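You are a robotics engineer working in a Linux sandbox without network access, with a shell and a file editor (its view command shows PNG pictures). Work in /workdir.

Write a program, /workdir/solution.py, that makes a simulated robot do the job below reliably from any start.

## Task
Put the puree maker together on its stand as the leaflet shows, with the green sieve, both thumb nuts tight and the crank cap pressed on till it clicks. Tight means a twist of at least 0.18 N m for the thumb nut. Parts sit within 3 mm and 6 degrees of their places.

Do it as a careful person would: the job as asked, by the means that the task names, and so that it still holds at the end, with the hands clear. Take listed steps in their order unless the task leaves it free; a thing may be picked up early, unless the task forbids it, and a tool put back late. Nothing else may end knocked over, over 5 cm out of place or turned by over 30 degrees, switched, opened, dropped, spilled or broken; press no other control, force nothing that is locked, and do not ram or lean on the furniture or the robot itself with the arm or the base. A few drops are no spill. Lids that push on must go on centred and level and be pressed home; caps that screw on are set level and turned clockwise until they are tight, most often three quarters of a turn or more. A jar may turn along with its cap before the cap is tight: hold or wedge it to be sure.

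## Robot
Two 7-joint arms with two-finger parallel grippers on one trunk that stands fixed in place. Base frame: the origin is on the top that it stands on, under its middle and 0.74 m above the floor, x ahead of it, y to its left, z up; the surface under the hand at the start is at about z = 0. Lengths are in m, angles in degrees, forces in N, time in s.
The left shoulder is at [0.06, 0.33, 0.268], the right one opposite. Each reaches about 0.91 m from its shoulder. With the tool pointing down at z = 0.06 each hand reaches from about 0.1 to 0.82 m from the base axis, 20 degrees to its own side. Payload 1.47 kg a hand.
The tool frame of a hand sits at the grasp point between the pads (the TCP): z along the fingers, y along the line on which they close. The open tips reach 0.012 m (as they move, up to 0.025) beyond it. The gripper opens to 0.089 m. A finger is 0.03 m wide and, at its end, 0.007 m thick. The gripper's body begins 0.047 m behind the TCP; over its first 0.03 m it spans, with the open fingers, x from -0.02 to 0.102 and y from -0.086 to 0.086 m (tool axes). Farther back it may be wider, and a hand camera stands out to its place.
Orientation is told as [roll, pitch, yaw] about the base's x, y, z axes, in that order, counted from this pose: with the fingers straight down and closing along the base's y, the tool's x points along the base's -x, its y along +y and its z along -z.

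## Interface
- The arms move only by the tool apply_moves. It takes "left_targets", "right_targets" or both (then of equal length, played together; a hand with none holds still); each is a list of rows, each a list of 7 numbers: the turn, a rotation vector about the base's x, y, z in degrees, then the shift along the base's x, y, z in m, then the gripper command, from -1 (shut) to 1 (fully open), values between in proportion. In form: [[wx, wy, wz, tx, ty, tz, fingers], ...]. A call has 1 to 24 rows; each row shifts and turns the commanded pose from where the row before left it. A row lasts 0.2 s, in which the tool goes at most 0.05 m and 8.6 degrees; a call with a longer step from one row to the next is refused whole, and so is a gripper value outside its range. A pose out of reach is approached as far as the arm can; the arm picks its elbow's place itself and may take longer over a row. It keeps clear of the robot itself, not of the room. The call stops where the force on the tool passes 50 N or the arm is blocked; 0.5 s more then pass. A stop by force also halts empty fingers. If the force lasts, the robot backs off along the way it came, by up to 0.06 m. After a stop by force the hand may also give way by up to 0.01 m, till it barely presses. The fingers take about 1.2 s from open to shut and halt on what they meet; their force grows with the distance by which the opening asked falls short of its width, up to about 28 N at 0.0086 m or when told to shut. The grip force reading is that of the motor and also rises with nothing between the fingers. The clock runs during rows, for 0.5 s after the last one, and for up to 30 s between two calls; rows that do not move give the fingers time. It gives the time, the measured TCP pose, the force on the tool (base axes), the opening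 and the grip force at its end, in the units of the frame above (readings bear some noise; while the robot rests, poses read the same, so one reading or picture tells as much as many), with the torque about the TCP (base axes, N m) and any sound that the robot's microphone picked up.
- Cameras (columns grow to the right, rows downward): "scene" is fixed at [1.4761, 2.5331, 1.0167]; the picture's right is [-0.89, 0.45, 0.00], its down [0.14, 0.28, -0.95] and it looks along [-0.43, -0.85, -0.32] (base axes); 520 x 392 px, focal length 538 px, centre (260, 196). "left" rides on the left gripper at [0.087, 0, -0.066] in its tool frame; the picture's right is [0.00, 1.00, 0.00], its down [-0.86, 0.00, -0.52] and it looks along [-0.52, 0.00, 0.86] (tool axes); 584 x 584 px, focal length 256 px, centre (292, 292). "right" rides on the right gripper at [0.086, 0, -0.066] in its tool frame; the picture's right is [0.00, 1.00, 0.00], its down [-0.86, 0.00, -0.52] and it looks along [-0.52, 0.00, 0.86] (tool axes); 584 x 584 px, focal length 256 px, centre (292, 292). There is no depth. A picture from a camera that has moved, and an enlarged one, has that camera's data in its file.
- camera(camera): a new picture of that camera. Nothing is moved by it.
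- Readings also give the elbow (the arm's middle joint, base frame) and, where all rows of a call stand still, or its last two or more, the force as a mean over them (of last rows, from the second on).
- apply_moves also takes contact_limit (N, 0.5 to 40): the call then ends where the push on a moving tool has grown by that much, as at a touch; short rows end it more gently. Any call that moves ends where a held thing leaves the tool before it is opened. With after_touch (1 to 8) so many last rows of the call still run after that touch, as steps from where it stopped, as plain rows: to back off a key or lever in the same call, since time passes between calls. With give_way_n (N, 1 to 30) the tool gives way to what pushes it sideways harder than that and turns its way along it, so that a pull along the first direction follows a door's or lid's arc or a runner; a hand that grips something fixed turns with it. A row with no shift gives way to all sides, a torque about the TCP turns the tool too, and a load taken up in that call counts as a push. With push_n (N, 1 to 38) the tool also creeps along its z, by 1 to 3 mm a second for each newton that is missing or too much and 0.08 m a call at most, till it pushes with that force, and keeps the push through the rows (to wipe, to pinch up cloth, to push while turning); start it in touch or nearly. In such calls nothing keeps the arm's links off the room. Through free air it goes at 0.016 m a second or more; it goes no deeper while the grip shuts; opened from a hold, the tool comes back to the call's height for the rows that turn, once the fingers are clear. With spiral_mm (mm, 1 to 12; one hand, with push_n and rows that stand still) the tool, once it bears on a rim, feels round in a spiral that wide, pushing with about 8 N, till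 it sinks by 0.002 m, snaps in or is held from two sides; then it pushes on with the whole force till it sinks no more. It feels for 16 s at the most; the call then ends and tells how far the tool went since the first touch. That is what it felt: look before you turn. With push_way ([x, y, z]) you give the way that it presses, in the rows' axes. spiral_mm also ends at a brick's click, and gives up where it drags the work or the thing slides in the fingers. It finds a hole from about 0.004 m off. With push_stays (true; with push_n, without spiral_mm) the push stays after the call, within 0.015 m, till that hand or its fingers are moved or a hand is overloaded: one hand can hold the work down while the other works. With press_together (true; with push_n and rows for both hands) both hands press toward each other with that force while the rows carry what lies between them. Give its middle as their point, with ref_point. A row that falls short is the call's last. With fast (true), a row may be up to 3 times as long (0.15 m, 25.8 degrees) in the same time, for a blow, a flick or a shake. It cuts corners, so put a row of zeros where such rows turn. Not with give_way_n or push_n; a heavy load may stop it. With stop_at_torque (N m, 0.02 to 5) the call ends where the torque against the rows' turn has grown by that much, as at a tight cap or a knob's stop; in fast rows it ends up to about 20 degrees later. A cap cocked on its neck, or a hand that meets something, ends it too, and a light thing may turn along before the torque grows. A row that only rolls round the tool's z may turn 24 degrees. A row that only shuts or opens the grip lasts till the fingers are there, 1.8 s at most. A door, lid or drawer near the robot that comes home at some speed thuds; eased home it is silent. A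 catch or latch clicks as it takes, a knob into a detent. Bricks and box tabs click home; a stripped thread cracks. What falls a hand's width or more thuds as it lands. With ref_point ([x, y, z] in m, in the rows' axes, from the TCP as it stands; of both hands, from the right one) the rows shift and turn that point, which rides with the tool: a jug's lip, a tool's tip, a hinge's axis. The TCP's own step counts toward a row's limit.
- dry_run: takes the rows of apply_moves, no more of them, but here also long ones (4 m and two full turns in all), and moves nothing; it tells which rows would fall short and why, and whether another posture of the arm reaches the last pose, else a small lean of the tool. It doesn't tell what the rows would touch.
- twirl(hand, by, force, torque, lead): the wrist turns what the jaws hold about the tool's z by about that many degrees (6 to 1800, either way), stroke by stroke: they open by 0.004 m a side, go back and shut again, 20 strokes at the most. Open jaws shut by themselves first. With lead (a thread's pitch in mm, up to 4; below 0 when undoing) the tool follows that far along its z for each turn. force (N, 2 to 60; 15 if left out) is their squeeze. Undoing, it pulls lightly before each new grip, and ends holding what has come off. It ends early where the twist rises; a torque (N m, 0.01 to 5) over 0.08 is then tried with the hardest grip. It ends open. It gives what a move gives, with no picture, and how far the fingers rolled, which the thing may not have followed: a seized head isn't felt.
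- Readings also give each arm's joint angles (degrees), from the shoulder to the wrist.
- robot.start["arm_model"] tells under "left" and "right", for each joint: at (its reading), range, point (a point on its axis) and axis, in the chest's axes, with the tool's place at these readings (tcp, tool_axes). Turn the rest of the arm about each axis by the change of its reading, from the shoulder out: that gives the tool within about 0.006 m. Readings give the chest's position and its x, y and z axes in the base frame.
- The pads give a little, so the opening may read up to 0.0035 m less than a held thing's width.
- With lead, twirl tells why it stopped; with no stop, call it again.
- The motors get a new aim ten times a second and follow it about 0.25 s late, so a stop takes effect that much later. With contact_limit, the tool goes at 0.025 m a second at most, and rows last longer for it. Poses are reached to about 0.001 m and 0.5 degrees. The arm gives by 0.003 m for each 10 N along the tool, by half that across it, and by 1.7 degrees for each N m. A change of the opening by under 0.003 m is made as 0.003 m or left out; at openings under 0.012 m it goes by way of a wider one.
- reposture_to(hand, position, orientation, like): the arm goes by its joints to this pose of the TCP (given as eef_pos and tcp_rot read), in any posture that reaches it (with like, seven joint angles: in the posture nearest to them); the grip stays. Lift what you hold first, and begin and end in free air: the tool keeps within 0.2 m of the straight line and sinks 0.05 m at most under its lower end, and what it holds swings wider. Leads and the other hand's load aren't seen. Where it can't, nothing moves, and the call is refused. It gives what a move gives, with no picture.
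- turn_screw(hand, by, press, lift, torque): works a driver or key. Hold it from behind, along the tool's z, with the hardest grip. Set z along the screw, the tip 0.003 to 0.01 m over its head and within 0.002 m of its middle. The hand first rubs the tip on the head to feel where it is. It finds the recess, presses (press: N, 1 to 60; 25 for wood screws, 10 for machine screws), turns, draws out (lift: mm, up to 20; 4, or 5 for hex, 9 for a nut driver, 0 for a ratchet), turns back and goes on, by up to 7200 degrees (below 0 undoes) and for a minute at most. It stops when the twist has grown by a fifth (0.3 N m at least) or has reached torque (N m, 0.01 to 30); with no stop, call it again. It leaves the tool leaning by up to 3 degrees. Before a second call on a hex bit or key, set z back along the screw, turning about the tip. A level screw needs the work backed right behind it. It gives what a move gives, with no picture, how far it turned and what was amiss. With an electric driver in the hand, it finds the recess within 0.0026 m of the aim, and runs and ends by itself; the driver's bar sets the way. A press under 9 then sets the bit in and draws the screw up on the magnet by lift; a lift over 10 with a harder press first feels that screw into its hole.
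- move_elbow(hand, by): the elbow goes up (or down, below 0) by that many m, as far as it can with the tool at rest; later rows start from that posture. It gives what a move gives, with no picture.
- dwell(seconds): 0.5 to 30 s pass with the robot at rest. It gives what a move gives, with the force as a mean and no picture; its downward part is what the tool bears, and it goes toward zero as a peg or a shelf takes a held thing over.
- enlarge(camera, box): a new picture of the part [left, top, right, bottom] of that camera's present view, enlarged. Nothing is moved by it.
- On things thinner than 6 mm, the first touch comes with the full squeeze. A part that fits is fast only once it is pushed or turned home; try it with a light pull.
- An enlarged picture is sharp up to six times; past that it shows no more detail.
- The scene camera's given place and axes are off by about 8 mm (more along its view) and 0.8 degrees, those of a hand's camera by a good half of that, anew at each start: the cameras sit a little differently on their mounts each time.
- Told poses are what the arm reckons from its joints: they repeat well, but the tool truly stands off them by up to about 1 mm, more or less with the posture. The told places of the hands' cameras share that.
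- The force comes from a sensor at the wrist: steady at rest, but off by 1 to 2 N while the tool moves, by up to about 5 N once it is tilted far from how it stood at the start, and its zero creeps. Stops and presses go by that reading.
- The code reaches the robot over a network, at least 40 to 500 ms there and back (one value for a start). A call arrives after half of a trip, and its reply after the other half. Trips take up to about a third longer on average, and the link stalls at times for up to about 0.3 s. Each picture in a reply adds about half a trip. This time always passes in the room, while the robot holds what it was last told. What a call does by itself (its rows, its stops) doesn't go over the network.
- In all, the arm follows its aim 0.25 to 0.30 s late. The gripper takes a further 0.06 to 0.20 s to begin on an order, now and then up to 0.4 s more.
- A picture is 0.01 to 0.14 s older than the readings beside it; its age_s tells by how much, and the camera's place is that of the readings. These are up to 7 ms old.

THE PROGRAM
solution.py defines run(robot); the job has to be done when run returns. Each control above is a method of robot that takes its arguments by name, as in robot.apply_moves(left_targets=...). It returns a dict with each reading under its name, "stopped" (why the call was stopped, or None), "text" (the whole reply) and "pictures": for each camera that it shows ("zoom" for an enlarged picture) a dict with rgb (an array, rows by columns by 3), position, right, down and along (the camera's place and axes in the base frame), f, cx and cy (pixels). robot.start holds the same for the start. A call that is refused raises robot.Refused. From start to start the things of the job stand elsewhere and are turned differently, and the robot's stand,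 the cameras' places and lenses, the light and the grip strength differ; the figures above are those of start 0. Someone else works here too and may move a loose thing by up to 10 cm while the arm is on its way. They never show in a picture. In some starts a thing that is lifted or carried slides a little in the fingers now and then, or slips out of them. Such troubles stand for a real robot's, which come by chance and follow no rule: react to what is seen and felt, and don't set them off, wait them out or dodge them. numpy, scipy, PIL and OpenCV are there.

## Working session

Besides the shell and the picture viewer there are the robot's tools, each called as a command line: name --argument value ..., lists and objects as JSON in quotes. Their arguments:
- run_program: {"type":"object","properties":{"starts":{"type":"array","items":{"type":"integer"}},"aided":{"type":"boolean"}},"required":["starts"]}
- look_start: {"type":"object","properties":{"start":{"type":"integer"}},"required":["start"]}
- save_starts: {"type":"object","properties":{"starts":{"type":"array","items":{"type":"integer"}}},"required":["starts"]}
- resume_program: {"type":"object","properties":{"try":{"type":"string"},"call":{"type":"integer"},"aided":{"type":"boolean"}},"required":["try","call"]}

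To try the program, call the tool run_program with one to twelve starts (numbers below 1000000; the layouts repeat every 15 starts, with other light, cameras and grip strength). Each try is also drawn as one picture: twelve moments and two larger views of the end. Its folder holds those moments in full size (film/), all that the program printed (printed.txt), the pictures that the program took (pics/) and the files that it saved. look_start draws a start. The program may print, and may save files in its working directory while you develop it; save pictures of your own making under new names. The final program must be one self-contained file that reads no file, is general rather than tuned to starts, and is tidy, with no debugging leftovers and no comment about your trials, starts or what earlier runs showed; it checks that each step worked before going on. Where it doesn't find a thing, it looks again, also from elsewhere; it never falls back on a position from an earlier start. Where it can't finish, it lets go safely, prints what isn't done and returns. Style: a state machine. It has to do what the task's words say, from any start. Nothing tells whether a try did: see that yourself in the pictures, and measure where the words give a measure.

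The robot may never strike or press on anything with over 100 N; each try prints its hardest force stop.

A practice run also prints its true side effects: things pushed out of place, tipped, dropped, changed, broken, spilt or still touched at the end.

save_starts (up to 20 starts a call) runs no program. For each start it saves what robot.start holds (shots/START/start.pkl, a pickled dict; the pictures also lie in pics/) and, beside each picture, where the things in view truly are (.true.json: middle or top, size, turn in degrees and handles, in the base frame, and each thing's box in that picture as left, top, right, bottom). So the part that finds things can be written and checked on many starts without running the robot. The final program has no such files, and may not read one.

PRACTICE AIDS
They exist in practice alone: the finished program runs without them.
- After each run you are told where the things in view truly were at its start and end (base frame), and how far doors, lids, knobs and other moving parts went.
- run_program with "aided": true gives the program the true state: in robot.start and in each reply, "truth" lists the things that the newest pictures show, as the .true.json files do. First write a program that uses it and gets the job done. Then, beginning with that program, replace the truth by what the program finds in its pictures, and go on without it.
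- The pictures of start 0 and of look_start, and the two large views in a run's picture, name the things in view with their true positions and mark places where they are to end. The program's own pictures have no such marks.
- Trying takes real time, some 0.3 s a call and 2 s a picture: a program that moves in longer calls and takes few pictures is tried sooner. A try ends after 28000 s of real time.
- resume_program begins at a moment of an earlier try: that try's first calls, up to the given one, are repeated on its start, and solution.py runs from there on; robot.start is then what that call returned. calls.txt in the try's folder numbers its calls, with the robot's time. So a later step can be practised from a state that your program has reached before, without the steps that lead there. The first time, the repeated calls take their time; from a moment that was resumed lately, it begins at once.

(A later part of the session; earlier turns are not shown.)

```bash
cd /workdir; cat src/d_view.py src/e_scene.py
```

```text
# ---------------------------------------------------------------- seeing

WOOD = np.array([147.0, 110.0, 74.5], np.float32)
CUBE = np.array([(x, y, z) for x in (0, 1) for y in (0, 1) for z in (0, 1)])
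BALL = np.concatenate([arc(np.cos(a), np.sin(a), rad(np.arange(0, 360, 30))) for a in rad([-60, -30, 0, 30, 60])])
PLANAR = (0.01, 0.01, 1e-6, 1e-6, 1e-6, 0.3)
MAST = np.array([(0, 0, z, 0.045) for z in np.arange(0, 0.6, 0.04)])


def ramp(x, zero, one):
    return np.clip((x - zero) / (one - zero), 0, 1)


def tip_depth(width):
    """How far the fingertips reach beyond the TCP at an opening."""
    return np.interp(width, [0, 0.011, 0.027, 0.045, 0.068, 0.089], [0.0247, 0.0253, 0.0252, 0.0238, 0.0197, 0.0124])


def gripper_boxes(width):
    """The fingers and the body as boxes (lowest and highest corner) in the tool frame."""
    w, tip = width / 2, tip_depth(width)
    finger = np.array([[(-0.015, w, -0.05), (0.015, w + 0.007, tip)],
                       [(-0.015, w, -0.05), (0.015, w + 0.013, tip - 0.009)],
                       [(-0.017, w, -0.05), (0.017, w + 0.03, tip - 0.038)],
                       [(-0.02, w, -0.06), (0.02, w + 0.046, tip - 0.052)]])
    body = [[(-0.03, -0.052, -0.085), (0.03, 0.052, -0.047)]]
    return np.concatenate([finger, np.sort(finger * (1, -1, 1), 1), body])


def told_pose(picture):
    axes = np.c_[picture["right"], picture["down"], picture["along"]]
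    return Pose(picture["position"], Rotation.from_matrix(axes).as_matrix())


class View:
    """One picture of a hand camera, with the spheres (x, y, z, radius) that the arms filled then."""

    def __init__(self, picture, hand, limbs):
        self.told = told_pose(picture)
        self.f, self.centre = picture["f"], np.array([picture["cx"], picture["cy"]]) - 0.5
        self.raw = cv2.GaussianBlur(np.asarray(picture["rgb"], np.float32), (0, 0), 0.8)
        self.hand, self.tool, self.width, self.limbs = hand, hand.pose, hand.width, limbs

    @property
    def camera(self):
        return self.told @ self.hand.mount

    def pixels(self, local):
        return self.centre + self.f * local[..., :2] / np.maximum(local[..., 2:], 0.004)

    def project(self, points):
        return self.pixels(self.camera.inverse()(points))

    def sample(self, image, pixels):
        pixels = pixels.astype(np.float32)
        return cv2.remap(image, pixels[..., 0], pixels[..., 1], cv2.INTER_LINEAR)

    def cover(self, mask, points, margin=2):
        """Clear the mask where the convex hull of the points shows."""
        pixels = self.project(points).clip(-20000, 20000)
        hull = cv2.convexHull(np.round(pixels).astype(np.int32))
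        cv2.fillConvexPoly(mask, hull, 0)
        cv2.polylines(mask, [hull], True, 0, 2 * margin)

    def open_part(self):
        """A mask of the pixels that the gripper does not hide."""
        mask = np.ones(self.raw.shape[:2], np.float32)
        for low, high in gripper_boxes(self.width):
            self.cover(mask, self.tool(low + CUBE * (high - low)), 4)
        return mask

    def open_table(self):
        """A mask of the pixels that no part of the robot hides."""
        mask = self.open_part()
        mask[:2], mask[-2:], mask[:, :2], mask[:, -2:] = 0, 0, 0, 0
        for sphere in np.r_[self.limbs, MAST]:
            if self.camera.inverse()(sphere[:3])[2] > sphere[3] + 0.03:
                self.cover(mask, sphere[:3] + sphere[3] * BALL)
        return mask

    @cached_property
    def colours(self):
        """How much each pixel belongs to each class of colour."""
        rgb = self.raw * self.hand.gain
        log, light = np.log(rgb + 8), rgb.mean(2)
        a, b = log[..., 0] - log[..., 1], log[..., 2] - log[..., 1]
        found = {
            "yellow": ramp(b, -0.65, -0.9) * ramp(a, -0.2, -0.05),
            "red": ramp(a, 0.42, 0.6),
            "green": ramp(a, -0.1, -0.3) * ramp(b, -0.15, -0.23),
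            "mint": ramp(a, -0.11, -0.19) * ramp(b, -0.25, -0.17) * ramp(b, 0.1, 0.02) * ramp(light, 55, 75),
            "blue": ramp(b - a, 0.2, 0.4) * ramp(b, 0.05, 0.12)}
        plain = 1 - np.max(list(found.values()), 0)
        warm = ramp(a - b, 0.2, 0.45)
        found["dark"] = plain * np.maximum((1 - warm) * ramp(light, 105, 80), ramp(light, 55, 40))
        found["light"] = plain * (1 - warm) * ramp(light, 80, 105)
        found["wood"] = plain * warm * ramp(light, 40, 55)
        return found

    def edges(self, shape, local, reach, mask):
        """Search across the shape's visible edges, the shape standing at `local` in the camera frame.

        Gives the model points, the edge pixels, their normals, and where an edge was found.
        """
        points, normals = local(shape.points), shape.normals @ local.R.T
        facing = -(unit(points) * normals).sum(1)
        pixels = self.pixels(points)
        along = unit(self.pixels(points + 1e-4 * np.cross(local.R[:, 2], normals)) - pixels)
        across = along[:, ::-1] * (1, -1)
        across *= np.sign(((self.pixels(points + 1e-4 * normals) - pixels) * across).sum(1))[:, None]
        span = np.clip(reach * self.f / np.median(points[:, 2]), 3, 60)
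        steps = np.arange(-span - 1, span + 1.1, 0.5)
        usable = (shape.sides[:, 0] * facing > -0.03) & (self.sample(mask, pixels[None])[0] > 0.99)
        lines = pixels[:, None] + across[:, None] * steps[:, None]
        colours = sum(self.sample(self.raw, lines + k * along[:, None]) for k in (-1.5, 0, 1.5)) / 3
        profile = (colours * self.hand.gain * shape.tones[:, None]).sum(2)
        clear = self.sample(mask, lines) > 0.99
        drop = (profile[:, :-4] - profile[:, 4:]) * clear[:, :-4] * clear[:, 4:]
        steps, rows = steps[2:-2], np.arange(len(points))
        best = np.argmax(drop * np.exp(-0.5 * (steps / span) ** 2), 1).clip(1, len(steps) - 2)
        a, b, c = (drop[rows, best + k] for k in (-1, 0, 1))
        offset = steps[best] + 0.5 * np.clip((c - a) / np.maximum(2 * (2 * b - a - c), 1e-6), -1, 1)
        return shape.points[usable], (pixels + across * offset[:, None])[usable], across[usable], b[usable] > 5


def fit(shape, views, place, spread, reaches):
    """Fit the parameters x of place(x, view), the shape's pose in that view's camera frame.

    They start at 0 with the given spread.  Gives them, and the share of the edges that agree.
    """
    x, spread = np.zeros(len(spread)), np.array(spread)
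    masks = [view.open_part() for view in views]
    for reach in reaches:
        found = [view.edges(shape, place(x, view), reach, mask) for view, mask in zip(views, masks)]
        strong = np.concatenate([edges[3] for edges in found])
        if strong.sum() < 10:
            return x, 0.0
        scale = np.concatenate([np.full(len(edges[0]), place(x, view).p[2] / view.f)
                                for view, edges in zip(views, found)])

        def misses(x):
            return scale * np.concatenate([((view.pixels(place(x, view)(points)) - at) * normals).sum(1)
                                           for view, (points, at, normals, _) in zip(views, found)])

        noise = np.maximum(0.5 * scale, 0.0001)
        for _ in range(4):
            miss = misses(x)
            slope = np.stack([(misses(x + 1e-3 * step) - miss) / 1e-3 for step in np.diag(spread)], 1)
            weight = strong / noise ** 2 / (1 + (miss / np.maximum(noise, reach / 4)) ** 2) ** 2
            weight *= 30 * len(views) / strong.sum()
            x = x - spread * np.linalg.solve(slope.T * weight @ slope + np.eye(len(x)),
                                             slope.T * weight @ miss + x / spread)
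    return x, np.mean(strong & (abs(misses(x)) < 3 * noise + 0.0001))


def nudge(x):
    """The pose given by a shift and a rotation vector."""
    return Pose(x[:3], rotmat(x[3:6]))


def locate(shape, views, guess, spread=PLANAR, reaches=(0.006, 0.003, 0.0015, 0.0007, 0.0005)):
    """A shape's pose near a guess, and the share of its edges that agree."""
    spread = np.array(spread) * (1, 1, 1, 1, 1, 1 if shape.repeat else 1e-6)
    x, quality = fit(shape, views, lambda x, view: view.camera.inverse() @ guess @ nudge(x), spread, reaches)
    return guess @ nudge(x), quality


def match(shape, view, mask, middle, half):
    """The best score and pose of a shape lying on the table within a square about a point."""
    steps = np.arange(-half - shape.radius - 0.015, half + shape.radius + 0.015, shape.cell)
    grid = np.stack(np.broadcast_arrays(middle[0] + steps, middle[1] + steps[:, None], shape.level), -1)
    pixels = view.project(grid)
    plan = view.sample((view.colours[shape.colour] - view.colours["wood"]) * mask, pixels)
    rows, columns = np.nonzero(plan > 0.5)
    best = 0.0, Pose()
    if len(rows):
        pad = len(shape.templates[0][1]) // 2
        part = np.s_[max(rows.min() - pad, 0):rows.max() + pad, max(columns.min() - pad, 0):columns.max() + pad]
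        grid, plan = grid[part], plan[part]
        allowed = (abs(grid - middle)[..., :2] <= half).all(2)
        for yaw, template in shape.templates:
            scores = cv2.filter2D(plan, -1, template, borderType=cv2.BORDER_CONSTANT) * allowed
            cell = np.unravel_index(scores.argmax(), scores.shape)
            if scores[cell] > best[0]:
                best = scores[cell], Pose.level(*grid[cell][:2], 0, yaw)
    return best


# ---------------------------------------------------------------- the table

def sheet(across, up):
    """Points in the plane of the leaflet, whose frame lies mid its lower edge with x to the back."""
    across, up = (grid.ravel() for grid in np.meshgrid(across, up))
    return np.c_[0.155 * up, 0.21 * across, 0.265 * up]


LEAFLET_HULL = np.r_[sheet([-1, 1], [0, 1]), slab(0, 0.2, 0.21, 0.0)]
LEAFLET_CLOUD = np.r_[sheet(np.linspace(-1, 1, 22), np.linspace(0, 1, 18)), Solid(slab(0, 0.2, 0.21, 0.01)).border()[0]]


def find_leaflet(views, stand):
    """The pose of the leaflet, which faces the stand, and how well it fits."""
    maps = [(view.colours["light"] - view.colours["wood"]) * view.open_table() for view in views]

    def best(candidates, inset):
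        span = np.linspace(0.05, 0.95, 6)
        inner = np.r_[sheet([inset - 1, 1 - inset], span), sheet(2 * span - 1, [inset, 1 - inset])]
        outer = np.r_[sheet([-inset - 1, 1 + inset], span), sheet(2 * span - 1, [-inset, 1 + inset])]
        points = np.r_[inner, outer * (1, 1, 0) + np.maximum(outer[:, 2:], 0) * UP]
        points = points @ np.swapaxes(turn(2, candidates[:, 2]), 1, 2) + candidates[:, None] * (1, 1, 0)
        seen = sum(view.sample(paper, view.project(points)) for view, paper in zip(views, maps))
        scores = (seen[:, :len(inner)] - seen[:, len(inner):]).mean(1)
        return candidates[scores.argmax()], scores.max()

    way, distance, skew = (grid.ravel() for grid in np.meshgrid(
        rad(np.arange(0, 360, 6)), np.arange(0.12, 0.5, 0.03), rad(np.arange(-48, 49, 8))))
    found, score = best(np.c_[stand.p[:2] + distance[:, None] * np.c_[np.cos(way), np.sin(way)], way + skew], 0.15)
    around = np.stack(np.meshgrid(*[np.arange(-3, 4)] * 3), -1).reshape(-1, 3)
    for step in (0.008, 0.003):
        found, _ = best(found + around * (step, step, 3 * step), 10 * step)
    return Pose.level(*found[:2], 0, found[2]), score


@dataclass(eq=False)
class Thing:
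    name: str
    shape: Shape
    pose: Pose = None
    false_spots: list = field(default_factory=list)

    @property
    def loose(self):
        return self.shape is not STAND and self.pose.p[2] < 0.005

    @property
    def hulls(self):
        return [self.pose(solid.corners) for solid in self.shape.solids]


class Scene:
    """What is known of the things on the table."""

    def __init__(self, feet):
        self.leaflet, self.feet = None, feet
        self.columns = np.concatenate([disc(radius, z, *foot, sides=40) for z in np.arange(0.02, 0.2, 0.03)
                                       for foot, radius in [((0, 0), 0.038)] + [(foot, 0.072) for foot in feet]])
        self.things = [Thing(name, shape) for name, shape in (
            ("stand", STAND), ("crock", CROCK), ("hopper", HOPPER), ("bowl", BOWL), ("green sieve", SIEVE),
            ("red sieve", COARSE_SIEVE), ("bridge bar", BAR), ("paddle", PADDLE), ("crank", CRANK),
            ("first thumb nut", NUT), ("second thumb nut", NUT), ("crank cap", CAP))]
        self.stand = self.things[0]

    def __getitem__(self, name):
        return next(thing for thing in self.things if thing.name == name)

    def search(self, thing, views, masks, middle=None, half=0.6):
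        """Where a thing shows best in the views, or None; by default anywhere below the cameras."""
        found = []
        for view, mask in zip(views, masks):
            mask = mask.copy()
            for spot in thing.false_spots:
                view.cover(mask, spot(thing.shape.cloud))
            found.append((*match(thing.shape, view, mask, view.camera.p if middle is None else middle, half), view))
        score, pose, view = max(found, key=lambda item: item[0])
        if score < 0.55:
            return None
        refined, quality = locate(thing.shape, [view], pose)
        return refined if quality > 0.5 else pose

    def find_stand(self, views):
        """Find the stand and the leaflet, whose side of it is its back; False unless both show."""
        pose = self.search(self.stand, views, [view.open_table() for view in views])
        if pose is None:
            return False
        self.leaflet, score = find_leaflet(views, pose)
        note("leaflet", score)
        self.stand.pose = pose @ Pose.level(0, 0, 0, np.pi * (pose.inverse()(self.leaflet.p)[1] < 0))
        return score > 2

    def update(self, views):
        """Find the things on the table: where they were, else close by, else anywhere; large ones first.

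        Gives those that have turned up or moved.
        """
        masks, moved = [view.open_table() for view in views], []

        def cover(hulls):
            for (view, mask), hull in product(zip(views, masks), hulls):
                view.cover(mask, hull)

        cover([self.leaflet(LEAFLET_HULL)])
        pending = [thing for thing in self.things if thing.pose is None or thing.loose]
        cover([hull for thing in self.things if thing not in pending for hull in thing.hulls])
        for half in (0.015, 0.13, None):
            for thing in [thing for thing in pending if (thing.pose is None) == (half is None)]:
                before, shape = thing.pose, thing.shape
                found = self.search(thing, views, masks, *((before.p, half) if before else ()))
                if found is None:
                    continue
                if before:
                    spin = wrap(found.yaw - before.yaw, shape.repeat) if shape.repeat else 0
                    found = Pose.level(*found.p, before.yaw + spin)
                if before is None or norm(found(shape.cloud) - before(shape.cloud)).max() > 0.01:
                    moved.append(thing)
                thing.pose = found
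                pending.remove(thing)
                cover(thing.hulls)
        return moved

    def obstacles(self, but=None):
        """Points on the tops of all things but one."""
        clouds = [thing.pose(thing.shape.cloud) for thing in self.things if thing.pose and thing is not but]
        return np.concatenate(clouds + [self.leaflet(LEAFLET_CLOUD), self.columns])

    def free_spots(self, thing, count=6):
        """Places on the table with room all round for a thing and the hand, the best first."""
        known = np.array([*self.feet, self.leaflet.p[:2], *(other.pose.p[:2] for other in self.things if other.pose)])
        spots = np.stack(np.meshgrid(np.arange(0, 0.7, 0.02), np.arange(-0.7, 0.7, 0.02)), -1).reshape(-1, 2)
        spots = spots[Delaunay(known).find_simplex(spots) >= 0]
        points = np.r_[self.obstacles(but=thing), self.stand.pose.at_height(0.07)(HOPPER.cloud)]
        need = np.maximum(thing.shape.radius + 0.025, np.where(points[:, 2] > 0.06, 0.09, 0.05))
        room = (norm(spots[:, None] - points[:, :2]) - need).min(1)
        reach = np.min([abs(norm(spots - foot) - 0.38) for foot in self.feet], 0)
        merit = 4 * np.minimum(room, 0.03) - reach - 0.3 * norm(spots - self.stand.pose.p[:2])
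        chosen = []
        for spot in spots[np.argsort(-merit)][room[np.argsort(-merit)] > -0.015]:
            if len(chosen) < count and all(norm(spot - other) > 0.05 for other in chosen):
                chosen.append(spot)
        return chosen
```

```bash
cd /workdir; cat src/f_hand.py src/g_plan.py
```

```text
# ---------------------------------------------------------------- the hands

FULL_OPENING = 0.089
SIDES = {"left": 1, "right": -1}


class Hand:
    """One arm with its gripper and camera, and its latest readings."""

    def __init__(self, robot, side, team):
        self.robot, self.side, self.team = robot, side, team
        self.arm = Arm(robot.start["arm_model"][side], robot.start["chest position"])
        self.mount, self.gain, self.stand = Pose(), np.ones(3, np.float32), None
        self.read(robot.start)
        self.grip = min(1.0, 2 * self.width / FULL_OPENING - 1)
        self.first_picture = robot.start["pictures"][side]
        self.lens = self.pose.inverse() @ told_pose(self.first_picture)

    def read(self, reply):
        side = self.side
        turned = Rotation.from_euler("xyz", reply[side + "_tcp_rot"], degrees=True)
        self.pose = Pose(reply[side + "_eef_pos"], turned.as_matrix() @ TOOL_DOWN)
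        self.q = rad(reply[side + "_joint angles"]) * self.arm.sign
        self.force, self.width = np.array(reply[side + "_contact_force"]), reply[side + "_width"]
        self.reply = reply

    def call(self, control, **arguments):
        """Run a control of the robot; True unless it was stopped."""
        self.read(getattr(self.robot, control)(**arguments))
        return not self.reply["stopped"]

    def rows(self, path, step):
        rows, here = [], self.pose
        for goal in path:
            shift, spin = goal.p - here.p, deg(rotvec(goal.R @ here.R.T))
            count = int(max(1, np.ceil(norm(shift) / step), np.ceil(norm(spin) / 8)))
            rows += [np.r_[spin / count, shift / count, self.grip].tolist()] * count
            here = goal
        return rows

    def play(self, rows, **options):
        return all(self.call("apply_moves", **{self.side + "_targets": rows[i:i + 24]}, **options)
                   for i in range(0, len(rows), 24))

    def move(self, *path, step=0.04, **options):
        """Follow a path of poses; True if the hand got to its end."""
        return self.play(self.rows(path, step), **options) and self.near(path[-1], 0.004, 2.5)

    def stay(self, count=1, **options):
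        return self.play([[0, 0, 0, 0, 0, 0, self.grip]] * count, **options)

    def can_follow(self, *path):
        rows = [[*deg(rotvec(b.R @ a.R.T)).tolist(), *(b.p - a.p).tolist(), self.grip]
                for a, b in zip((self.pose, *path), path)]
        try:
            return "fall short" not in self.robot.dry_run(**{self.side + "_targets": rows})["text"]
        except self.robot.Refused:
            return False

    def touch(self, goal, force=5):
        """Go slowly toward a pose; True if something was met on the way."""
        return not self.play(self.rows([goal], 0.04), contact_limit=force)

    def near(self, goal, distance, angle):
        return norm(goal.p - self.pose.p) < distance and norm(rotvec(goal.R @ self.pose.R.T)) < rad(angle)

    def set_opening(self, width):
        self.grip = float(np.clip(2 * width / FULL_OPENING - 1, -1, 1))
        self.stay()

    def reposture(self, q):
        """Go by the joints to a posture, in legs that keep the tool near a straight line; False if that fails."""
        track = self.arm.forward(np.linspace(self.q, q, 25))[2]
        legs = int(np.ceil(np.sqrt(norm(track - np.linspace(track[0], track[-1], 25)).max() / 0.1)))
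        note("  reposture", self.side, legs, track[:, 2].min()) if track[:, 2].min() < 0.33 else None
        for via in np.linspace(self.q, q, legs + 1)[1:]:
            goal = self.arm.tool(via)
            try:
                if not self.call("reposture_to", hand=self.side, position=goal.p.tolist(),
                                 orientation=Rotation.from_matrix(goal.R @ TOOL_DOWN).as_euler("xyz", True).tolist(),
                                 like=deg(via * self.arm.sign).tolist()):
                    return False
            except self.robot.Refused:
                return False
        return True

    def balance(self, views):
        """Set the camera's colour gain by the wood of the table."""
        table = np.stack(np.meshgrid(np.arange(0.1, 0.5, 0.01), np.arange(-0.4, 0.4, 0.01), 0), -1).reshape(1, -1, 3)
        rgb = np.concatenate([view.sample(view.raw, view.project(table))[0] for view in views])
        self.gain = WOOD / np.median(rgb[(rgb[:, 0] > 1.08 * rgb[:, 1]) & (rgb[:, 1] > 1.08 * rgb[:, 2])], 0)

    def frame(self, points, margin):
        """The square part of the camera's picture that shows the points."""
        picture = self.first_picture
        local = (self.pose @ self.lens @ self.mount).inverse()(points)
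        scale, size = picture["f"] / np.maximum(local[:, 2:], 0.02), len(picture["rgb"])
        pixels = (picture["cx"], picture["cy"]) + scale * local[:, :2]
        low, high = (pixels - scale * margin).min(0).clip(0, size), (pixels + scale * margin).max(0).clip(0, size)
        width = int(np.clip((high - low).max(), size / 6 + 1, size))
        left, top = np.clip((low + high - width) / 2, 0, size - width).astype(int).tolist()
        return [left, top, left + width, top + width]

    def look(self, points=None, margin=0.008):
        """A view of the hand's camera, enlarged on the points if some are given."""
        if points is None:
            picture = self.robot.camera(camera=self.side)["pictures"][self.side]
        else:
            picture = self.robot.enlarge(camera=self.side, box=self.frame(points, margin))["pictures"]["zoom"]
        self.pose = told_pose(picture) @ self.lens.inverse()
        return View(picture, self, np.concatenate([hand.arm.limbs(hand.q) for hand in self.team]))


# ---------------------------------------------------------------- planning

ALOFT, HOVER = 0.36, 0.09
ROUND = tuple(range(0, 360, 15))
BULK = np.array([[(0.03, -0.016, 0), (0.103, 0.016, -0.053)],
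                 [(-0.056, -0.045, 0), (0.0, 0.045, -0.078)],
                 [(-0.05, -0.055, 0), (0.05, 0.055, -0.15)]])


@dataclass
class Grasp:
    """The tool's pose in a part's frame, the width that the fingers read there, and a cost."""
    tool: Pose
    width: float
    cost: float

    @property
    def opening(self):
        return self.width + 0.018


def rim_grasps(radius, z, slope, ways, leans=(0,)):
    """Grasps on a sloping wall, with the fingertips at that radius and height."""
    wall = Pose((radius, 0, z), turn(1, rad(slope)))
    return [Grasp(Pose(R=turn(2, rad(way))) @ wall @ Pose(R=turn(0, rad(lean)))
                  @ tool_at(tip_depth(0.005) * UP, rad(side)), 0.005, abs(lean) / 10)
            for way in ways for side in (90, -90) for lean in leans]


def pinch_grasps(width, z, yaws, offsets=(0,), leans=(0,)):
    """Grasps from above with the fingertips at height z, leaning about the closing line."""
    return [Grasp(Pose((x, 0, z + 0.015 * abs(np.sin(rad(lean)))), turn(2, rad(yaw)) @ turn(1, rad(lean)))
                  @ tool_at(tip_depth(width) * UP, 0), width, abs(lean) / 10)
            for yaw in yaws for x in offsets for lean in leans]


@dataclass
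class Step:
    """How one part is taken and where it belongs.

    x, z and yaws (degrees) give its place on the stand.  It can first touch at the height `entry`
    above that place, and slides down by itself to the height `rest`.
    The spare grasps only serve to take it out of a tight spot; a step without yaws does only that.
    """
    name: str
    x: float
    z: float
    yaws: tuple
    entry: float
    rest: float
    grasps: list
    spare: list

    def places(self, stand):
        return [stand @ Pose.level(self.x, 0, self.z, yaw) for yaw in rad(self.yaws)]


LEANS = (-24, -13, 13, 24)
ANY_LEAN = (0, *LEANS)
FLATS = np.arange(16) * 22.5
BETWEEN_EARS, BESIDE_EARS = (75, 90, 105, 255, 270, 285), (45, 60, 120, 135, 225, 240, 300, 315)
STEPS = [
    Step("bowl", 0, 0.012, ROUND, 0.008, 0,
         rim_grasps(0.0458, 0.034, 9, ROUND), rim_grasps(0.0458, 0.034, 9, ROUND, (-18, 18))),
    Step("hopper", 0, 0.0675, (0, 180), 0.032, 0,
         rim_grasps(0.054, 0.0345, 29, BETWEEN_EARS), rim_grasps(0.054, 0.0345, 29, BESIDE_EARS)),
    Step("green sieve", 0, 0.0705, ROUND, 0.014, 0, pinch_grasps(0.013, 0.005, ROUND, leans=ANY_LEAN), []),
    Step("paddle", 0, 0.0735, (0, 120, 240), 0.016, 0, pinch_grasps(0.011, 0.036, ROUND, leans=ANY_LEAN), []),
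    Step("bridge bar", 0, 0.1175, (0, 180), 0.045, 0,
         pinch_grasps(0.016, 0.0015, (0, 180), (-0.031, 0.031)),
         pinch_grasps(0.016, 0.0015, (0, 180), (-0.031, 0.031), LEANS)
         + pinch_grasps(0.016, 0.0015, (0, 180), (-0.055, 0.055), ANY_LEAN)),
    *(Step(which + " thumb nut", x, 0.1255, ROUND, 0.018, 0.0075,
           pinch_grasps(0.0275, 0.004, FLATS), pinch_grasps(0.0275, 0.004, FLATS, leans=LEANS))
      for which, x in zip(("first", "second"), ENDS)),
    Step("crank", 0, 0.1375, (-60,), 0.025, 0,
         pinch_grasps(0.0245, 0.002, (0, 180)),
         pinch_grasps(0.0245, 0.002, (0, 180), leans=LEANS) + pinch_grasps(0.02, 0.018, ROUND, (0.052,), ANY_LEAN)),
    Step("crank cap", 0, 0.1495, ROUND, 0.013, 0.0095,
         pinch_grasps(0.023, 0.004, ROUND), pinch_grasps(0.023, 0.004, ROUND, leans=LEANS))]


def clearance(tool, width, points):
    """The least distance from the hand, and all that lies behind it, to points it could touch."""
    boxes = np.concatenate([gripper_boxes(width), BULK])
    boxes[:, 0, 2] = -0.3
    lowest = tool(boxes[0, 1] * (CUBE * (2, 2, 0) - (1, 1, -1)))[:, 2].min()
    points = points[(points[:, 2] > lowest - 0.001) & (norm(points[:, :2] - tool.p[:2]) < 0.25)]
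    local = tool.inverse()(points)[:, None]
    return norm(np.maximum(0, np.maximum(boxes[:, 0] - local, local - boxes[:, 1]))).min(initial=0.1)


def crowding(tool, width, points):
    """A cost for little room round the hand, infinite where it would not fit."""
    room = clearance(tool, width, points)
    return np.inf if room < 0.003 else 16 * max(0, 1 - room / 0.018) ** 3


def posture_for(hand, pose, like=None):
    """The best joint angles for a pose and their cost; near the given ones, if any."""
    arm = hand.arm
    q = arm.postures(pose)
    q = q[abs(q[:, 4]) < rad(100)]
    if not len(q):
        return None, np.inf
    elbow, wrist = arm.forward(q)[:2]
    cost = arm.strain(q) + 30 * np.maximum(0, 0.33 - elbow[:, 2])
    limbs = np.r_[np.linspace(elbow, wrist, 6), np.linspace(wrist, pose((0, 0, -0.25)), 3)][..., :2]
    for column, radius in (((0, 0), 0.08), (arm.shoulder[:2] * (1, -1), 0.13)):
        cost += 10 * np.maximum(0, 1 - (norm(limbs - column).min(0) - radius) / 0.05) ** 2
    wrist_line = pose(np.linspace(-0.06, -0.3, 9)[:, None] * UP)
    cost += 10 * ramp(norm(wrist_line - arm.shoulder * (1, -1, 1)).min(), 0.195, 0.17) ** 2
    if like is not None:
        cost += (np.maximum(0, abs(q - like) - rad([15, 60, 15, 70, 30, 60, 20])) ** 2).sum(1) * 4
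    return q[cost.argmin()], cost.min()


def aloft(hand, pose):
    """A pose high above the given one, drawn in or out to where the arm is at ease."""
    out = (pose.p - hand.arm.shoulder) * (1, 1, 0)
    return pose.shifted(unit(out) * min(0, 0.6 - norm(out))).at_height(ALOFT)


def backed(tool, distance):
    return tool.shifted(-distance * tool.R[:, 2])


@dataclass
class Plan:
    """A hand, its grasp, the part's goal (aside, or on the stand), and the postures on the way."""
    cost: float
    hand: Hand
    grasp: Grasp
    goal: Pose
    aside: bool
    pick: np.ndarray
    place: np.ndarray
    stage: np.ndarray = None


def make_plans(step, thing, scene, hands):
    """The ways to bring a part to its place, or else to a spot with more room, best first."""
    points, known = scene.obstacles(but=thing), {}

    def rate(hand, part, grasp, rise):
        tool = part @ grasp.tool
        key = (hand.side, *np.round(tool.p, 3), *np.round(tool.R, 2).ravel())
        if key not in known:
            known[key] = None, crowding(tool, grasp.opening, points)
            if known[key][1] < np.inf:
                q, cost = posture_for(hand, tool)
                above = posture_for(hand, backed(tool, HOVER).shifted(rise * UP), q)[1] if cost < np.inf else 0
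                known[key] = q, known[key][1] + cost + above / 2
        return known[key]

    def plans_for(hand, grasps, goals, aside):
        picks = [(*rate(hand, thing.pose, grasp, 0.08), grasp) for grasp in grasps]
        for pick, pick_cost, grasp in sorted(picks, key=lambda p: p[1] + p[2].cost)[:8 if aside else 40]:
            for goal in goals if pick_cost < np.inf else ():
                place, place_cost = rate(hand, goal, grasp, 0)
                cost = 5 * aside + grasp.cost + pick_cost + place_cost
                if cost < np.inf:
                    yield Plan(cost + 0.15 * abs(place - pick).sum(), hand, grasp, goal, aside, pick, place)

    def staged(plans):
        for plan in sorted(plans, key=lambda plan: plan.cost):
            hover = backed(thing.pose @ plan.grasp.tool, HOVER)
            stage = aloft(plan.hand, hover)
            plan.stage, cost = posture_for(plan.hand, stage, plan.pick)
            if cost < 20 and all(clearance(hover.toward(stage, share), plan.grasp.opening, points) > 0.003
                                 for share in np.linspace(0, 1, 8)):
                yield plan

    direct = [plan for hand in hands for plan in plans_for(hand, step.grasps, step.places(hand.stand), False)]
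    yield from staged(plan for plan in direct if plan.cost < 7)
    spots = [Pose.level(*spot, 0, yaw) for spot in scene.free_spots(thing) for yaw in rad(ROUND[::3])]
    aside = [plan for hand in hands for plan in plans_for(hand, step.grasps + step.spare, spots, True)]
    yield from staged([plan for plan in direct if plan.cost >= 7] + aside)


def early_steps(scene, hands):
    """Steps that set aside the parts which would be much harder to get at when their turn comes."""
    def cost(step, scene):
        return next((plan.cost for plan in make_plans(step, scene[step.name], scene, hands)), 100)

    later, steps = copy(scene), []
    later.things = [copy(thing) for thing in scene.things]
    for step in STEPS:
        aside = replace(step, yaws=())
        if scene[step.name].pose and (delayed := cost(step, later)) > 9 and cost(aside, scene) < delayed - 1.5:
            steps.append(aside)
        later[step.name].pose = step.places(scene.stand.pose)[0]
    return steps


def carry_paths(plan, start, end, held, shape, points):
    """Level ways for the tool from above start to above end that keep hand and part clear, low ones first."""
    shares = np.linspace(0, 1, 13)
    _, _, swept, frames = plan.hand.arm.forward(plan.pick + shares[:, None] * (plan.place - plan.pick))
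    swing = np.unwrap([Pose(R=frame @ frames[0].T).yaw for frame in frames])[-1]
    swing += wrap(Pose(R=end.R @ start.R.T).yaw - swing)
    line = start.p + shares[:, None] * (end.p - start.p)
    bow = swept - swept[0] - shares[:, None] * (swept[-1] - swept[0])
    under = start.p[2] - (start @ held).p[2]
    for level in np.arange(max(start.p[2], end.p[2]) - under, 0.33, 0.02):
        tall = points[points[:, 2] > level - 0.02]
        tree = cKDTree(tall[:, :2])

        def room(tool):
            return min(tree.query((tool @ held)(shape.cloud)[:, :2])[0].min(), clearance(tool, plan.hand.width, tall))

        for way, turns in product((line + bow, line), (shares, ramp(shares, 0.4, 1), ramp(shares, 0, 0.6))):
            path = [Pose(p, turn(2, swing * share) @ start.R).at_height(level + under) for p, share in zip(way, turns)]
            first, last = room(path[0]), room(path[-1])
            if all(room(tool) > min(0.02, 0.7 * first + 0.3 * norm(tool.p - path[0].p),
                                    0.7 * last + 0.3 * norm(tool.p - path[-1].p)) and min(first, last) > 0.005
                   for a, b in zip(path, path[1:]) for tool in (a.toward(b, k / 4) for k in range(4))):
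                yield path
```

```bash
cd /workdir; cat src/h_job.py; cat sm.py; cat rv.py; cat lg.sh; cat o7.py
```

```text
# ---------------------------------------------------------------- the job

IN_HAND = (0.0007, 0.0005, 0.0004, 0.006, 0.012, 0.008)
ON_STAND = (0.002, 0.002, 0.001, 0.01, 0.01, 0.05)
FINE = (0.004, 0.002, 0.001, 0.0005)
LOOKOUTS = list(product((0.2, 0.45), (-0.45, -0.15, 0.15, 0.45), (0, 180)))
NUT_TORQUE, THREAD_PITCH_MM, CAP_FORCE = 0.27, 1.25, 30
MOST_TRIES = 12


class Trouble(Exception):
    """A step cannot be finished."""


class Job:
    """The state machine: each state is a method that returns the next one, or None at the end."""

    def __init__(self, robot):
        self.robot, self.hands = robot, []
        self.hands += [Hand(robot, side, self.hands) for side in SIDES]
        self.scene = Scene([hand.arm.shoulder[:2] for hand in self.hands])
        self.todo = list(STEPS)
        self.hand = self.hands[1]
        self.views, self.plan, self.held = [], None, None
        self.tries, self.failed, self.doubts = 0, [], 0

    def run(self):
        state = self.survey
        try:
            while state:
                state = state()
        except (Trouble, self.robot.Refused) as trouble:
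            print(trouble)
            self.let_go()
        self.park(self.hand)
        missing = [step.name for step in self.todo if step.yaws]
        print("Not done: " + ", ".join(missing) + "." if missing else "The puree maker is assembled.")

    @property
    def step(self):
        return self.todo[0]

    @property
    def thing(self):
        return self.scene[self.step.name]

    def count_try(self, what):
        self.tries += 1
        if self.tries > MOST_TRIES:
            raise Trouble(f"Too many tries at the {what}.")

    # Getting about

    def rise(self, hand):
        if hand.pose.p[2] < ALOFT - 0.01:
            hand.move(aloft(hand, hand.pose))

    def park(self, hand):
        self.rise(hand)
        return hand.reposture(rad([90 * SIDES[hand.side], 0, 0, 85, 0, 95, 0]))

    def travel(self, hand, q):
        """Bring a hand to a posture high above the table, with the other one out of the way."""
        if self.hand is not hand:
            self.park(self.hand)
        self.hand = hand
        self.rise(hand)
        return hand.reposture(q) or self.park(hand) and hand.reposture(q)

    def lookouts(self, near):
        """Views of the table from all over it, those close to a point first."""
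        for x, y, yaw in sorted(LOOKOUTS, key=lambda spot: norm(spot[:2] - near[:2])):
            q, _, hand = min(((*posture_for(hand, tool_at((x, y, ALOFT), rad(yaw))), hand) for hand in self.hands),
                             key=lambda choice: choice[1] + (choice[2] is not self.hand))
            if q is not None and self.travel(hand, q):
                yield hand.look()

    def let_go(self):
        """Lower a held part till it bears on something, and open the fingers."""
        if self.held:
            self.hand.touch(self.hand.pose.shifted(-(self.hand.pose @ self.held).p[2] * UP))
            self.open_up()

    def open_up(self):
        self.held = None
        self.hand.set_opening(self.plan.grasp.opening)
        self.hand.move(backed(self.hand.pose, 0.06))

    # Measuring

    @property
    def gripping(self):
        return abs(self.hand.width - self.plan.grasp.width) < 0.003

    def measure(self, guess, *options):
        """The part's pose near a guess and the quality of that fit, from a close look."""
        shape = self.thing.shape
        return locate(shape, [self.hand.look(guess(shape.cloud))], guess, *options)

    def measure_held(self):
        """Find how the part sits in the fingers, also if it has slid; False if it does not show there."""
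        hand, shape = self.hand, self.thing.shape
        view = hand.look((hand.pose @ self.held)(shape.cloud))
        pads = Pose((0, 0, 0.015))
        frame, best = view.camera.inverse() @ hand.pose @ pads, (0.0, None)
        for slide, swing in product((0, 0.003, 0.006, 0.01), rad([0, -6, 6, -12, 12])):
            start = nudge([0, 0, slide, 0, swing, 0]) @ pads.inverse() @ self.held
            x, quality = fit(shape, [view], lambda x, _: frame @ nudge(x) @ start, IN_HAND, FINE)
            if quality > best[0] + 0.05:
                best = quality, pads @ nudge(x) @ start
            if quality > 0.65:
                break
        note("  held", hand.width, best[0], best[1] and (best[1].p - self.held.p) * 1000, best[1] and deg(rotvec(best[1].R @ self.held.R.T)), slide)
        if best[0] > 0.4:
            self.held = best[1]
        return best[0] > 0.4

    # States: getting to know the table

    def survey(self):
        """Look over the table with both hands and find the stand and the leaflet."""
        scene, self.views = self.scene, []
        self.count_try("stand")
        for hand in self.hands:
            hand.grip = 1.0
            hand.move(hand.pose.at_height(0.42))
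        for hand in self.hands:
            views = [hand.look() for way in (60, 5, -50)
                     if self.travel(hand, rad([way * SIDES[hand.side], -55, 0, 133, 0, 71, 0]))]
            hand.balance(views)
            self.views += views
        more = self.lookouts(np.array([0.3, 0]))
        while not scene.find_stand(self.views):
            self.views.append(next(more, None))
            if self.views[-1] is None:
                raise Trouble("The stand and its leaflet were not found.")
        return self.calibrate

    def calibrate(self):
        """Fit each camera's mount, and the stand as that arm sees it, from views all round."""
        scene, stand = self.scene, self.scene.stand
        for hand in self.hands[::-1]:
            out = stand.pose.p - hand.arm.shoulder
            poses = [tool_at(stand.pose.p + z * UP, np.arctan2(out[1], out[0]) + np.pi + rad(way))
                     for way, z in ((-120, 0.34), (-120, 0.3), (-40, 0.21), (40, 0.3), (120, 0.21))]
            q, _ = posture_for(hand, poses[0])
            if q is None or not self.travel(hand, q):
                return self.survey
            views = []
            for pose in poses[1:]:
                hand.move(pose)
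                views.append(hand.look(stand.pose(STAND.cloud), 0.02))
            guess = scene.search(stand, views[:1], [views[0].open_table()], stand.pose.p, 0.03) or stand.pose
            guess = Pose.level(*guess.p[:2], 0, stand.pose.yaw + wrap(guess.yaw - stand.pose.yaw, np.pi))
            x, quality = fit(
                STAND, views, lambda x, view: (view.told @ nudge(x)).inverse() @ guess @ Pose.level(*x[6:8], 0, x[8]),
                [0.004] * 3 + [0.008] * 3 + [0.01, 0.01, 0.03], (0.016, 0.012, 0.008, 0.004, 0.002, 0.001, 0.001))
            note("cal", hand.side, x[:6] * 1000, (guess @ Pose.level(*x[6:8], 0, x[8])).p * 1000, deg(guess.yaw + x[8]), quality)
            if quality < 0.55:
                return self.survey
            hand.mount, hand.stand = nudge(x), guess @ Pose.level(*x[6:8], 0, x[8])
            stand.pose = hand.stand
        scene.update(self.views)
        self.todo[:0], self.tries = early_steps(scene, self.hands), 0
        note("missing", [t.name for t in scene.things if t.pose is None], "early", [s.name for s in self.todo if not s.yaws])
        return self.approach

    def search(self):
        """Look for the part from other places, beginning where the hand is."""
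        self.thing.pose = None
        for view in chain([self.hand.look()], self.lookouts(self.hand.pose.p)):
            self.scene.update([view])
            note("  search", self.thing.pose and self.thing.pose.p)
            if self.thing.pose:
                return self.approach
        raise Trouble(f"The {self.step.name} was not found.")

    # States: fetching a part

    def approach(self):
        """Go to above the part and look whether it and its neighbours still lie as planned for."""
        if self.thing.pose is None:
            return self.search
        self.count_try(self.step.name)
        for plan in make_plans(self.step, self.thing, self.scene, self.hands):
            hand = plan.hand
            if any(hand is other and abs(q - plan.pick).max() < rad(10) for other, q in self.failed):
                continue
            if hand is self.hand and abs(hand.q - plan.stage).max() < rad(12) or self.travel(hand, plan.stage):
                break
            self.failed.append((hand, plan.pick))
        else:
            raise Trouble(f"The {self.step.name} lies out of reach.")
        self.plan = plan
        hand.set_opening(plan.grasp.opening)
        moved = self.scene.update([hand.look()])
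        note(self.step.name.upper(), hand.side, "cost", plan.cost, "aside" * plan.aside, int(plan.grasp.cost * 10), deg(plan.pick).round().astype(int), deg(plan.place).round().astype(int), ["MOVED " + t.name for t in moved])
        return self.approach if moved else self.grasp

    def grasp(self):
        """Measure the part from close by, go down round it and close the fingers."""
        hand, thing, plan = self.hand, self.thing, self.plan
        tool = thing.pose @ plan.grasp.tool
        if not (hand.can_follow(backed(tool, HOVER), tool) and hand.move(backed(tool, HOVER))):
            self.failed.append((hand, plan.pick))
            return self.approach
        pose, quality = self.measure(thing.pose)
        note("  hover", (pose.p - thing.pose.p)[:2] * 1000, deg(wrap(pose.yaw - thing.pose.yaw)), quality)
        if quality < 0.4:
            self.failed.append((hand, plan.pick))
            self.doubts += 1
            if self.doubts % 2:
                return self.approach
            thing.false_spots.append(thing.pose)
            self.rise(hand)
            return self.search
        thing.pose, tool = pose, pose @ plan.grasp.tool
        if any(hand.touch(backed(tool, distance)) for distance in (0.01, 0.0)) or not hand.near(tool, 0.003, 2):
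            note("  blocked", tool.inverse()(hand.pose.p) * 1000, deg(rotvec(hand.pose.R @ tool.R.T)), hand.force)
            self.failed.append((hand, plan.pick))
        else:
            found, quality = self.measure(pose, PLANAR, FINE)
            note("  down", (found.p - pose.p)[:2] * 1000, deg(wrap(found.yaw - pose.yaw)), quality)
            if quality > 0.35 and norm(found.p - pose.p) < 0.004:
                off_centre = tool.R[:, 1] * ((hand.pose.p - tool.p) @ tool.R[:, 1])
                self.held = hand.pose.inverse() @ pose.shifted(off_centre)
                hand.set_opening(0)
                if self.gripping:
                    return self.carry
                note("  missed", hand.width)
        self.open_up()
        return self.approach

    def carry(self):
        """Lift the part and bring it to above its goal."""
        hand, plan, thing = self.hand, self.plan, self.thing
        hand.move(hand.pose.shifted(0.03 * UP), step=0.02)
        if not self.gripping:
            return self.lost
        self.measure_held()
        end = (plan.goal @ self.held.inverse()).shifted((self.entry + 0.012) * UP)
        paths = carry_paths(plan, hand.pose, end, self.held, thing.shape, self.scene.obstacles(but=thing))
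        path = next((path for path in islice(paths, 10) if hand.can_follow(*path, end)), None)
        arrived = path and hand.move(*path, end, step=0.03)
        if not arrived and self.gripping:
            q, _ = posture_for(hand, aloft(hand, end), plan.place)
            arrived = q is not None and self.travel(hand, q) and self.gripping and hand.move(end, step=0.03)
        note("  carried", arrived, path and (path[0] @ self.held).p[2], deg(hand.q - plan.place).round().astype(int))
        if not self.gripping:
            return self.lost
        return self.seat if arrived else self.put_back

    def put_back(self):
        """Bring the part back to where it lay, to take it anew."""
        plan = self.plan
        note("  put back")
        self.count_try(self.step.name)
        self.failed.append((plan.hand, plan.pick))
        self.plan = replace(plan, goal=self.thing.pose, aside=True, pick=self.hand.q, place=plan.pick)
        return self.carry

    def lost(self):
        """The part has left the fingers: look for it."""
        print(f"The {self.step.name} slipped out of the fingers.")
        note("  LOST", self.hand.pose.p, self.hand.width)
        self.held = None
        self.rise(self.hand)
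        return self.search

    # States: putting it on

    @property
    def entry(self):
        return 0.004 if self.plan.aside else self.step.entry

    def seat(self):
        """Lower the part onto its place, feeling round for the way in where it bears too soon."""
        hand, plan, step = self.hand, self.plan, self.step
        rest = 0 if plan.aside else step.rest
        for _ in range(3):
            if not self.measure_held() and not plan.aside:
                break
            tool = plan.goal @ self.held.inverse()
            hand.move(tool.shifted((self.entry + 0.003) * UP))
            hand.touch(tool.shifted((rest - 0.003) * UP))
            note("  touch", (hand.pose.p - tool.p - rest * UP) * 1000, hand.force)
            if not self.gripping:
                return self.lost
            if plan.aside:
                return self.release
            if self.thing.shape is CAP:
                return self.press
            if hand.pose.p[2] - tool.p[2] - rest > 0.002:
                hand.stay(4, push_n=10, spiral_mm=3, push_way=[0, 0, -1])
                hand.touch(hand.pose.at_height(min(hand.pose.p[2], tool.p[2] + rest - 0.003)))
                note("  SPIRAL", (hand.pose.p - tool.p - rest * UP) * 1000, hand.force)
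            if hand.pose.p[2] - tool.p[2] - rest < 0.003:
                return self.tighten if self.thing.shape is NUT else self.release
            hand.move(hand.pose.at_height(tool.p[2] + self.entry + 0.012), step=0.01)
        return self.put_back if self.gripping else self.lost

    def tighten(self):
        """Run the thumb nut down its stud until the twist is reached."""
        hand = self.hand
        self.held = None
        for _ in range(7):
            hand.call("twirl", hand=hand.side, by=1800, force=15, torque=NUT_TORQUE, lead=THREAD_PITCH_MM)
            note("  twirl", (hand.pose.p - (self.plan.goal @ self.plan.grasp.tool).p) * 1000, deg(hand.q[6]), hand.width, hand.force)
            if "rose to the torque" in (hand.reply["stopped"] or ""):
                return self.release
            if hand.width < 0.015:
                return self.lost
        self.open_up()
        raise Trouble(f"The {self.step.name} does not get tight.")

    def press(self):
        """Press the cap on till it clicks."""
        hand = self.hand
        tool = self.plan.goal @ self.held.inverse()
        hand.stay(4, push_n=CAP_FORCE, spiral_mm=2, push_way=[0, 0, -1])
        note("  press", (hand.pose.p - tool.p) * 1000, hand.force)
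        clicked = bool(hand.reply.get("heard"))
        hand.move(hand.pose.shifted(0.0003 * max(hand.force[2], 0) * UP))
        if clicked:
            return self.release
        hand.move(hand.pose.at_height(tool.p[2] + self.entry + 0.012), step=0.01)
        self.count_try(self.step.name)
        return self.seat if self.gripping else self.lost

    def release(self):
        """Let go, draw back and check that the part sits where it should."""
        plan, thing = self.plan, self.thing
        self.open_up()
        found, quality = self.measure(plan.goal, *(() if plan.aside else (ON_STAND, FINE)))
        note("  check", plan.goal.inverse()(found.p) * 1000, deg(rotvec(plan.goal.R.T @ found.R)), quality)
        if plan.aside:
            thing.pose = found if quality > 0.4 else plan.goal
            return self.approach if self.step.yaws else self.next_step
        if quality < 0.35 or norm(found.p - plan.goal.p) > 0.003:
            raise Trouble(f"The {self.step.name} does not sit in its place.")
        thing.pose = plan.goal
        return self.next_step

    def next_step(self):
        self.todo.pop(0)
        self.tries, self.failed, self.doubts = 0, [], 0
        return self.approach if self.todo else None


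def run(robot):
    Job(robot).run()
# summary of runs: python3 sm.py 011
import sys,glob,re,numpy as np
for f in sorted(glob.glob(f'runs/{sys.argv[1]}*/log.txt'),key=lambda f:int(re.search(r'start(\d+)',f)[1])):
    out=[];step=''
    for l in open(f):
        m=re.match(r'(\d+)s c(\d+) v(\d+) +(.*)',l)
        if not m: continue
        t=m[4]; v=m[3]; w=t.split()
        if re.match(r'[A-Z ]+ (left|right) cost',t): step=re.match(r'[A-Z ]+',t)[0].strip().replace(' THUMB NUT','').replace('CRANK CAP','CAP').split()[-1][:6].lower(); 
        num=lambda: [float(x) for x in re.findall(r'-?\d+\.?\d*',t)]
        tag=f'{step}@{v}'
        if 'MOVED' in t and 'MOVED' in t[10:]: out.append(f"{tag} {t[t.index('MOVED'):]}")
        elif w[0]=='hover' and (num()[-1]<.55 or max(map(abs,num()[:2]))>3): out.append(f'{tag} {t}')
        elif w[0]=='down' and (num()[-1]<.5 or max(map(abs,num()[:2]))>1.6): out.append(f'{tag} {t}')
        elif w[0]=='held' and ('None' in t or num()[1]<.55 or max(map(abs,num()[2:5]))>2.5 or max(map(abs,num()[5:8]))>3): out.append(f'{tag} {t}')
        elif w[0]=='check' and (num()[-1]<.5 or max(map(abs,num()[:3]))>2): out.append(f'{tag} {t}')
        elif w[0]=='touch' and num()[2]>2 and step!='cap' or w[0]=='touch' and num()[2]<-2.5: out.append(f'{tag} touch {num()[:3]}')
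        elif w[0]=='SPIRAL': out.append(f'-> {num()[:3]}')
        elif w[0]=='carried' and (w[1]!='True' or w[2]=='None'): out.append(f'{tag} {t[:18]}')
        elif w[0] in('blocked','missed','LOST','put','search','REFUSED','reposture') or w[0]=='missing' and not t.startswith('missing ()'): out.append(f'{tag} {t[:90]}')
        elif w[0]=='*' and w[1]=='dry': out.append(f'{tag} dry') if out[-1:]!=[f'{tag} dry'] else 0
        elif w[0]=='*' and not any(k in t for k in('it sank and','rose to the torque',"twirl  {'fingers","'snap'")): out.append(f"{tag} {t[2:150]}")
        elif w[0]=='cal' and num()[-1]<.75: out.append(t)
    print('==',f.split('/')[1],open(f.replace('log.txt','printed.txt')).read().strip().replace('\n',' | ')[:150]); print('   '+'; '.join(out))
from off import *
import sys
SH={t.name:t.shape for t in Scene([(0,0)]).things}
def P(x): return None if x is None else Pose(*x)
def rundir(r): return 'runs/'+r.replace('_','_start') if '_' in r else sorted(glob.glob(f'runs/{r}*'))[-1]
def getv(run,n):
    d=pickle.load(open(f'{rundir(run)}/v/{n:03d}.pkl','rb')); h=FH(d['side']); h.mount=P(d['mount']); h.gain=d['gain']; h.pose=P(d['tool']); h.width=d['width']; h.stand=P(d['stand'])
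    pic=dict(d['pic']); pic['rgb']=cv2.imread(f'{rundir(run)}/v/{n:03d}.png')[...,::-1].copy(); v=View(pic,h,d['limbs']); v.rgb=pic['rgb']; v.d=d; return v
def label(im,t): im=np.ascontiguousarray(im); cv2.putText(im,t,(4,18),0,.6,(255,0,255),2); return im
def sheet_(ims,cols=4,size=470,out='tmp/a.png'):
    ims=[cv2.resize(i,(size,size),interpolation=cv2.INTER_AREA) for i in ims]; save(out,vcat([hcat(ims[i:i+cols]) for i in range(0,len(ims),cols)]))
if __name__=='__main__':
    ims=[]
    for n in map(int,sys.argv[2:]):
        v=getv(sys.argv[1],abs(n)); im=v.rgb; d=v.d
        if n>0 and d['step']:
            pose=v.tool@P(d['held']) if d['held'] is not None and d['fn'][0] in('measure_held',) and v.width<.03 else P(d['things'][d['step']][0])
            if d['fn'][1]=='release': pose=P(d['goal'])
            if pose: im=draw(v,SH[d['step']],pose)
        ims.append(label(im,f"{abs(n)} {d['fn'][0][:7]} {d['fn'][1]}"))
    sheet_(ims,min(4,len(ims)),470 if len(ims)>3 else 584)
def scene_of(run,n):
    d=getv(run,n).d; sc=Scene([a.shoulder[:2] for a in ARMS.values()]); sc.leaflet=P(d['leaflet'])
    for t in sc.things: t.pose=P(d['things'][t.name][0])
    hands=[FH(k) for k in ARMS]
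    for h in hands: h.arm=ARMS[h.side]; h.stand=sc.stand.pose
    return sc,hands,next(s for s in STEPS if s.name==d['step'])
#!/bin/bash
# lg.sh run [from-pattern]
f=runs/${1/_/_start}/log.txt
sed -n "/${2:-cal right}/,\$p" $f | sed 's/stopped in row [0-9]* (\w* hand)://; s/; the commanded pose is now the measured one//; s/(1 is at the shoulder)//; s/it sank and bears again, or is held from two sides/sank/; s/ tool went since the first touch//' | awk '/\* dry/{n++; if(n>2) next} !/\* dry/{n=0} {print}' | cut -c1-${3:-210}
from off import *
import sys
np.set_printoptions(precision=0)
def layout(s):
    sc=pickle.load(open('tmp/layouts.pkl','rb'))[s]; S=Scene([a.shoulder[:2] for a in ARMS.values()]); S.leaflet=Pose(*sc['leaflet'])
    for t in S.things: t.pose=Pose(*sc[t.name]) if sc[t.name] else None
    return S
if __name__=='__main__':
  for s in map(int,sys.argv[1:]):
    sc=layout(s); hands=[FH(k) for k in ARMS]
    for h in hands: h.arm=ARMS[h.side]; h.stand=sc.stand.pose
    print('--',s,[t.name for t in sc.things if t.pose is None])
    t=time.time(); early=early_steps(sc,hands); print('early',[e.name for e in early],round(time.time()-t))
    for st in early+STEPS:
      for rep in range(3):
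        th=sc[st.name]; t=time.time(); p=next(make_plans(st,th,sc,hands),None)
        if p is None: print(st.name,'NO PLAN'); break
        pts=sc.obstacles(th); g=p.grasp
        c1,c2=clearance(th.pose@g.tool,g.opening,pts),clearance(p.goal@g.tool,g.opening,pts)
        if p.cost>4 or min(c1,c2)<.006 or (rep and p.aside): print(f'{st.name[:12]:13s}{p.hand.side[0]} {p.cost:5.1f} clr {c1*1e3:3.0f} {c2*1e3:3.0f} lean {g.cost*10:.0f}',deg(p.pick),deg(p.place),f'{time.time()-t:.1f}s','ASIDE' if p.aside else '')
        th.pose=p.goal
        if not p.aside or not st.yaws: break
```

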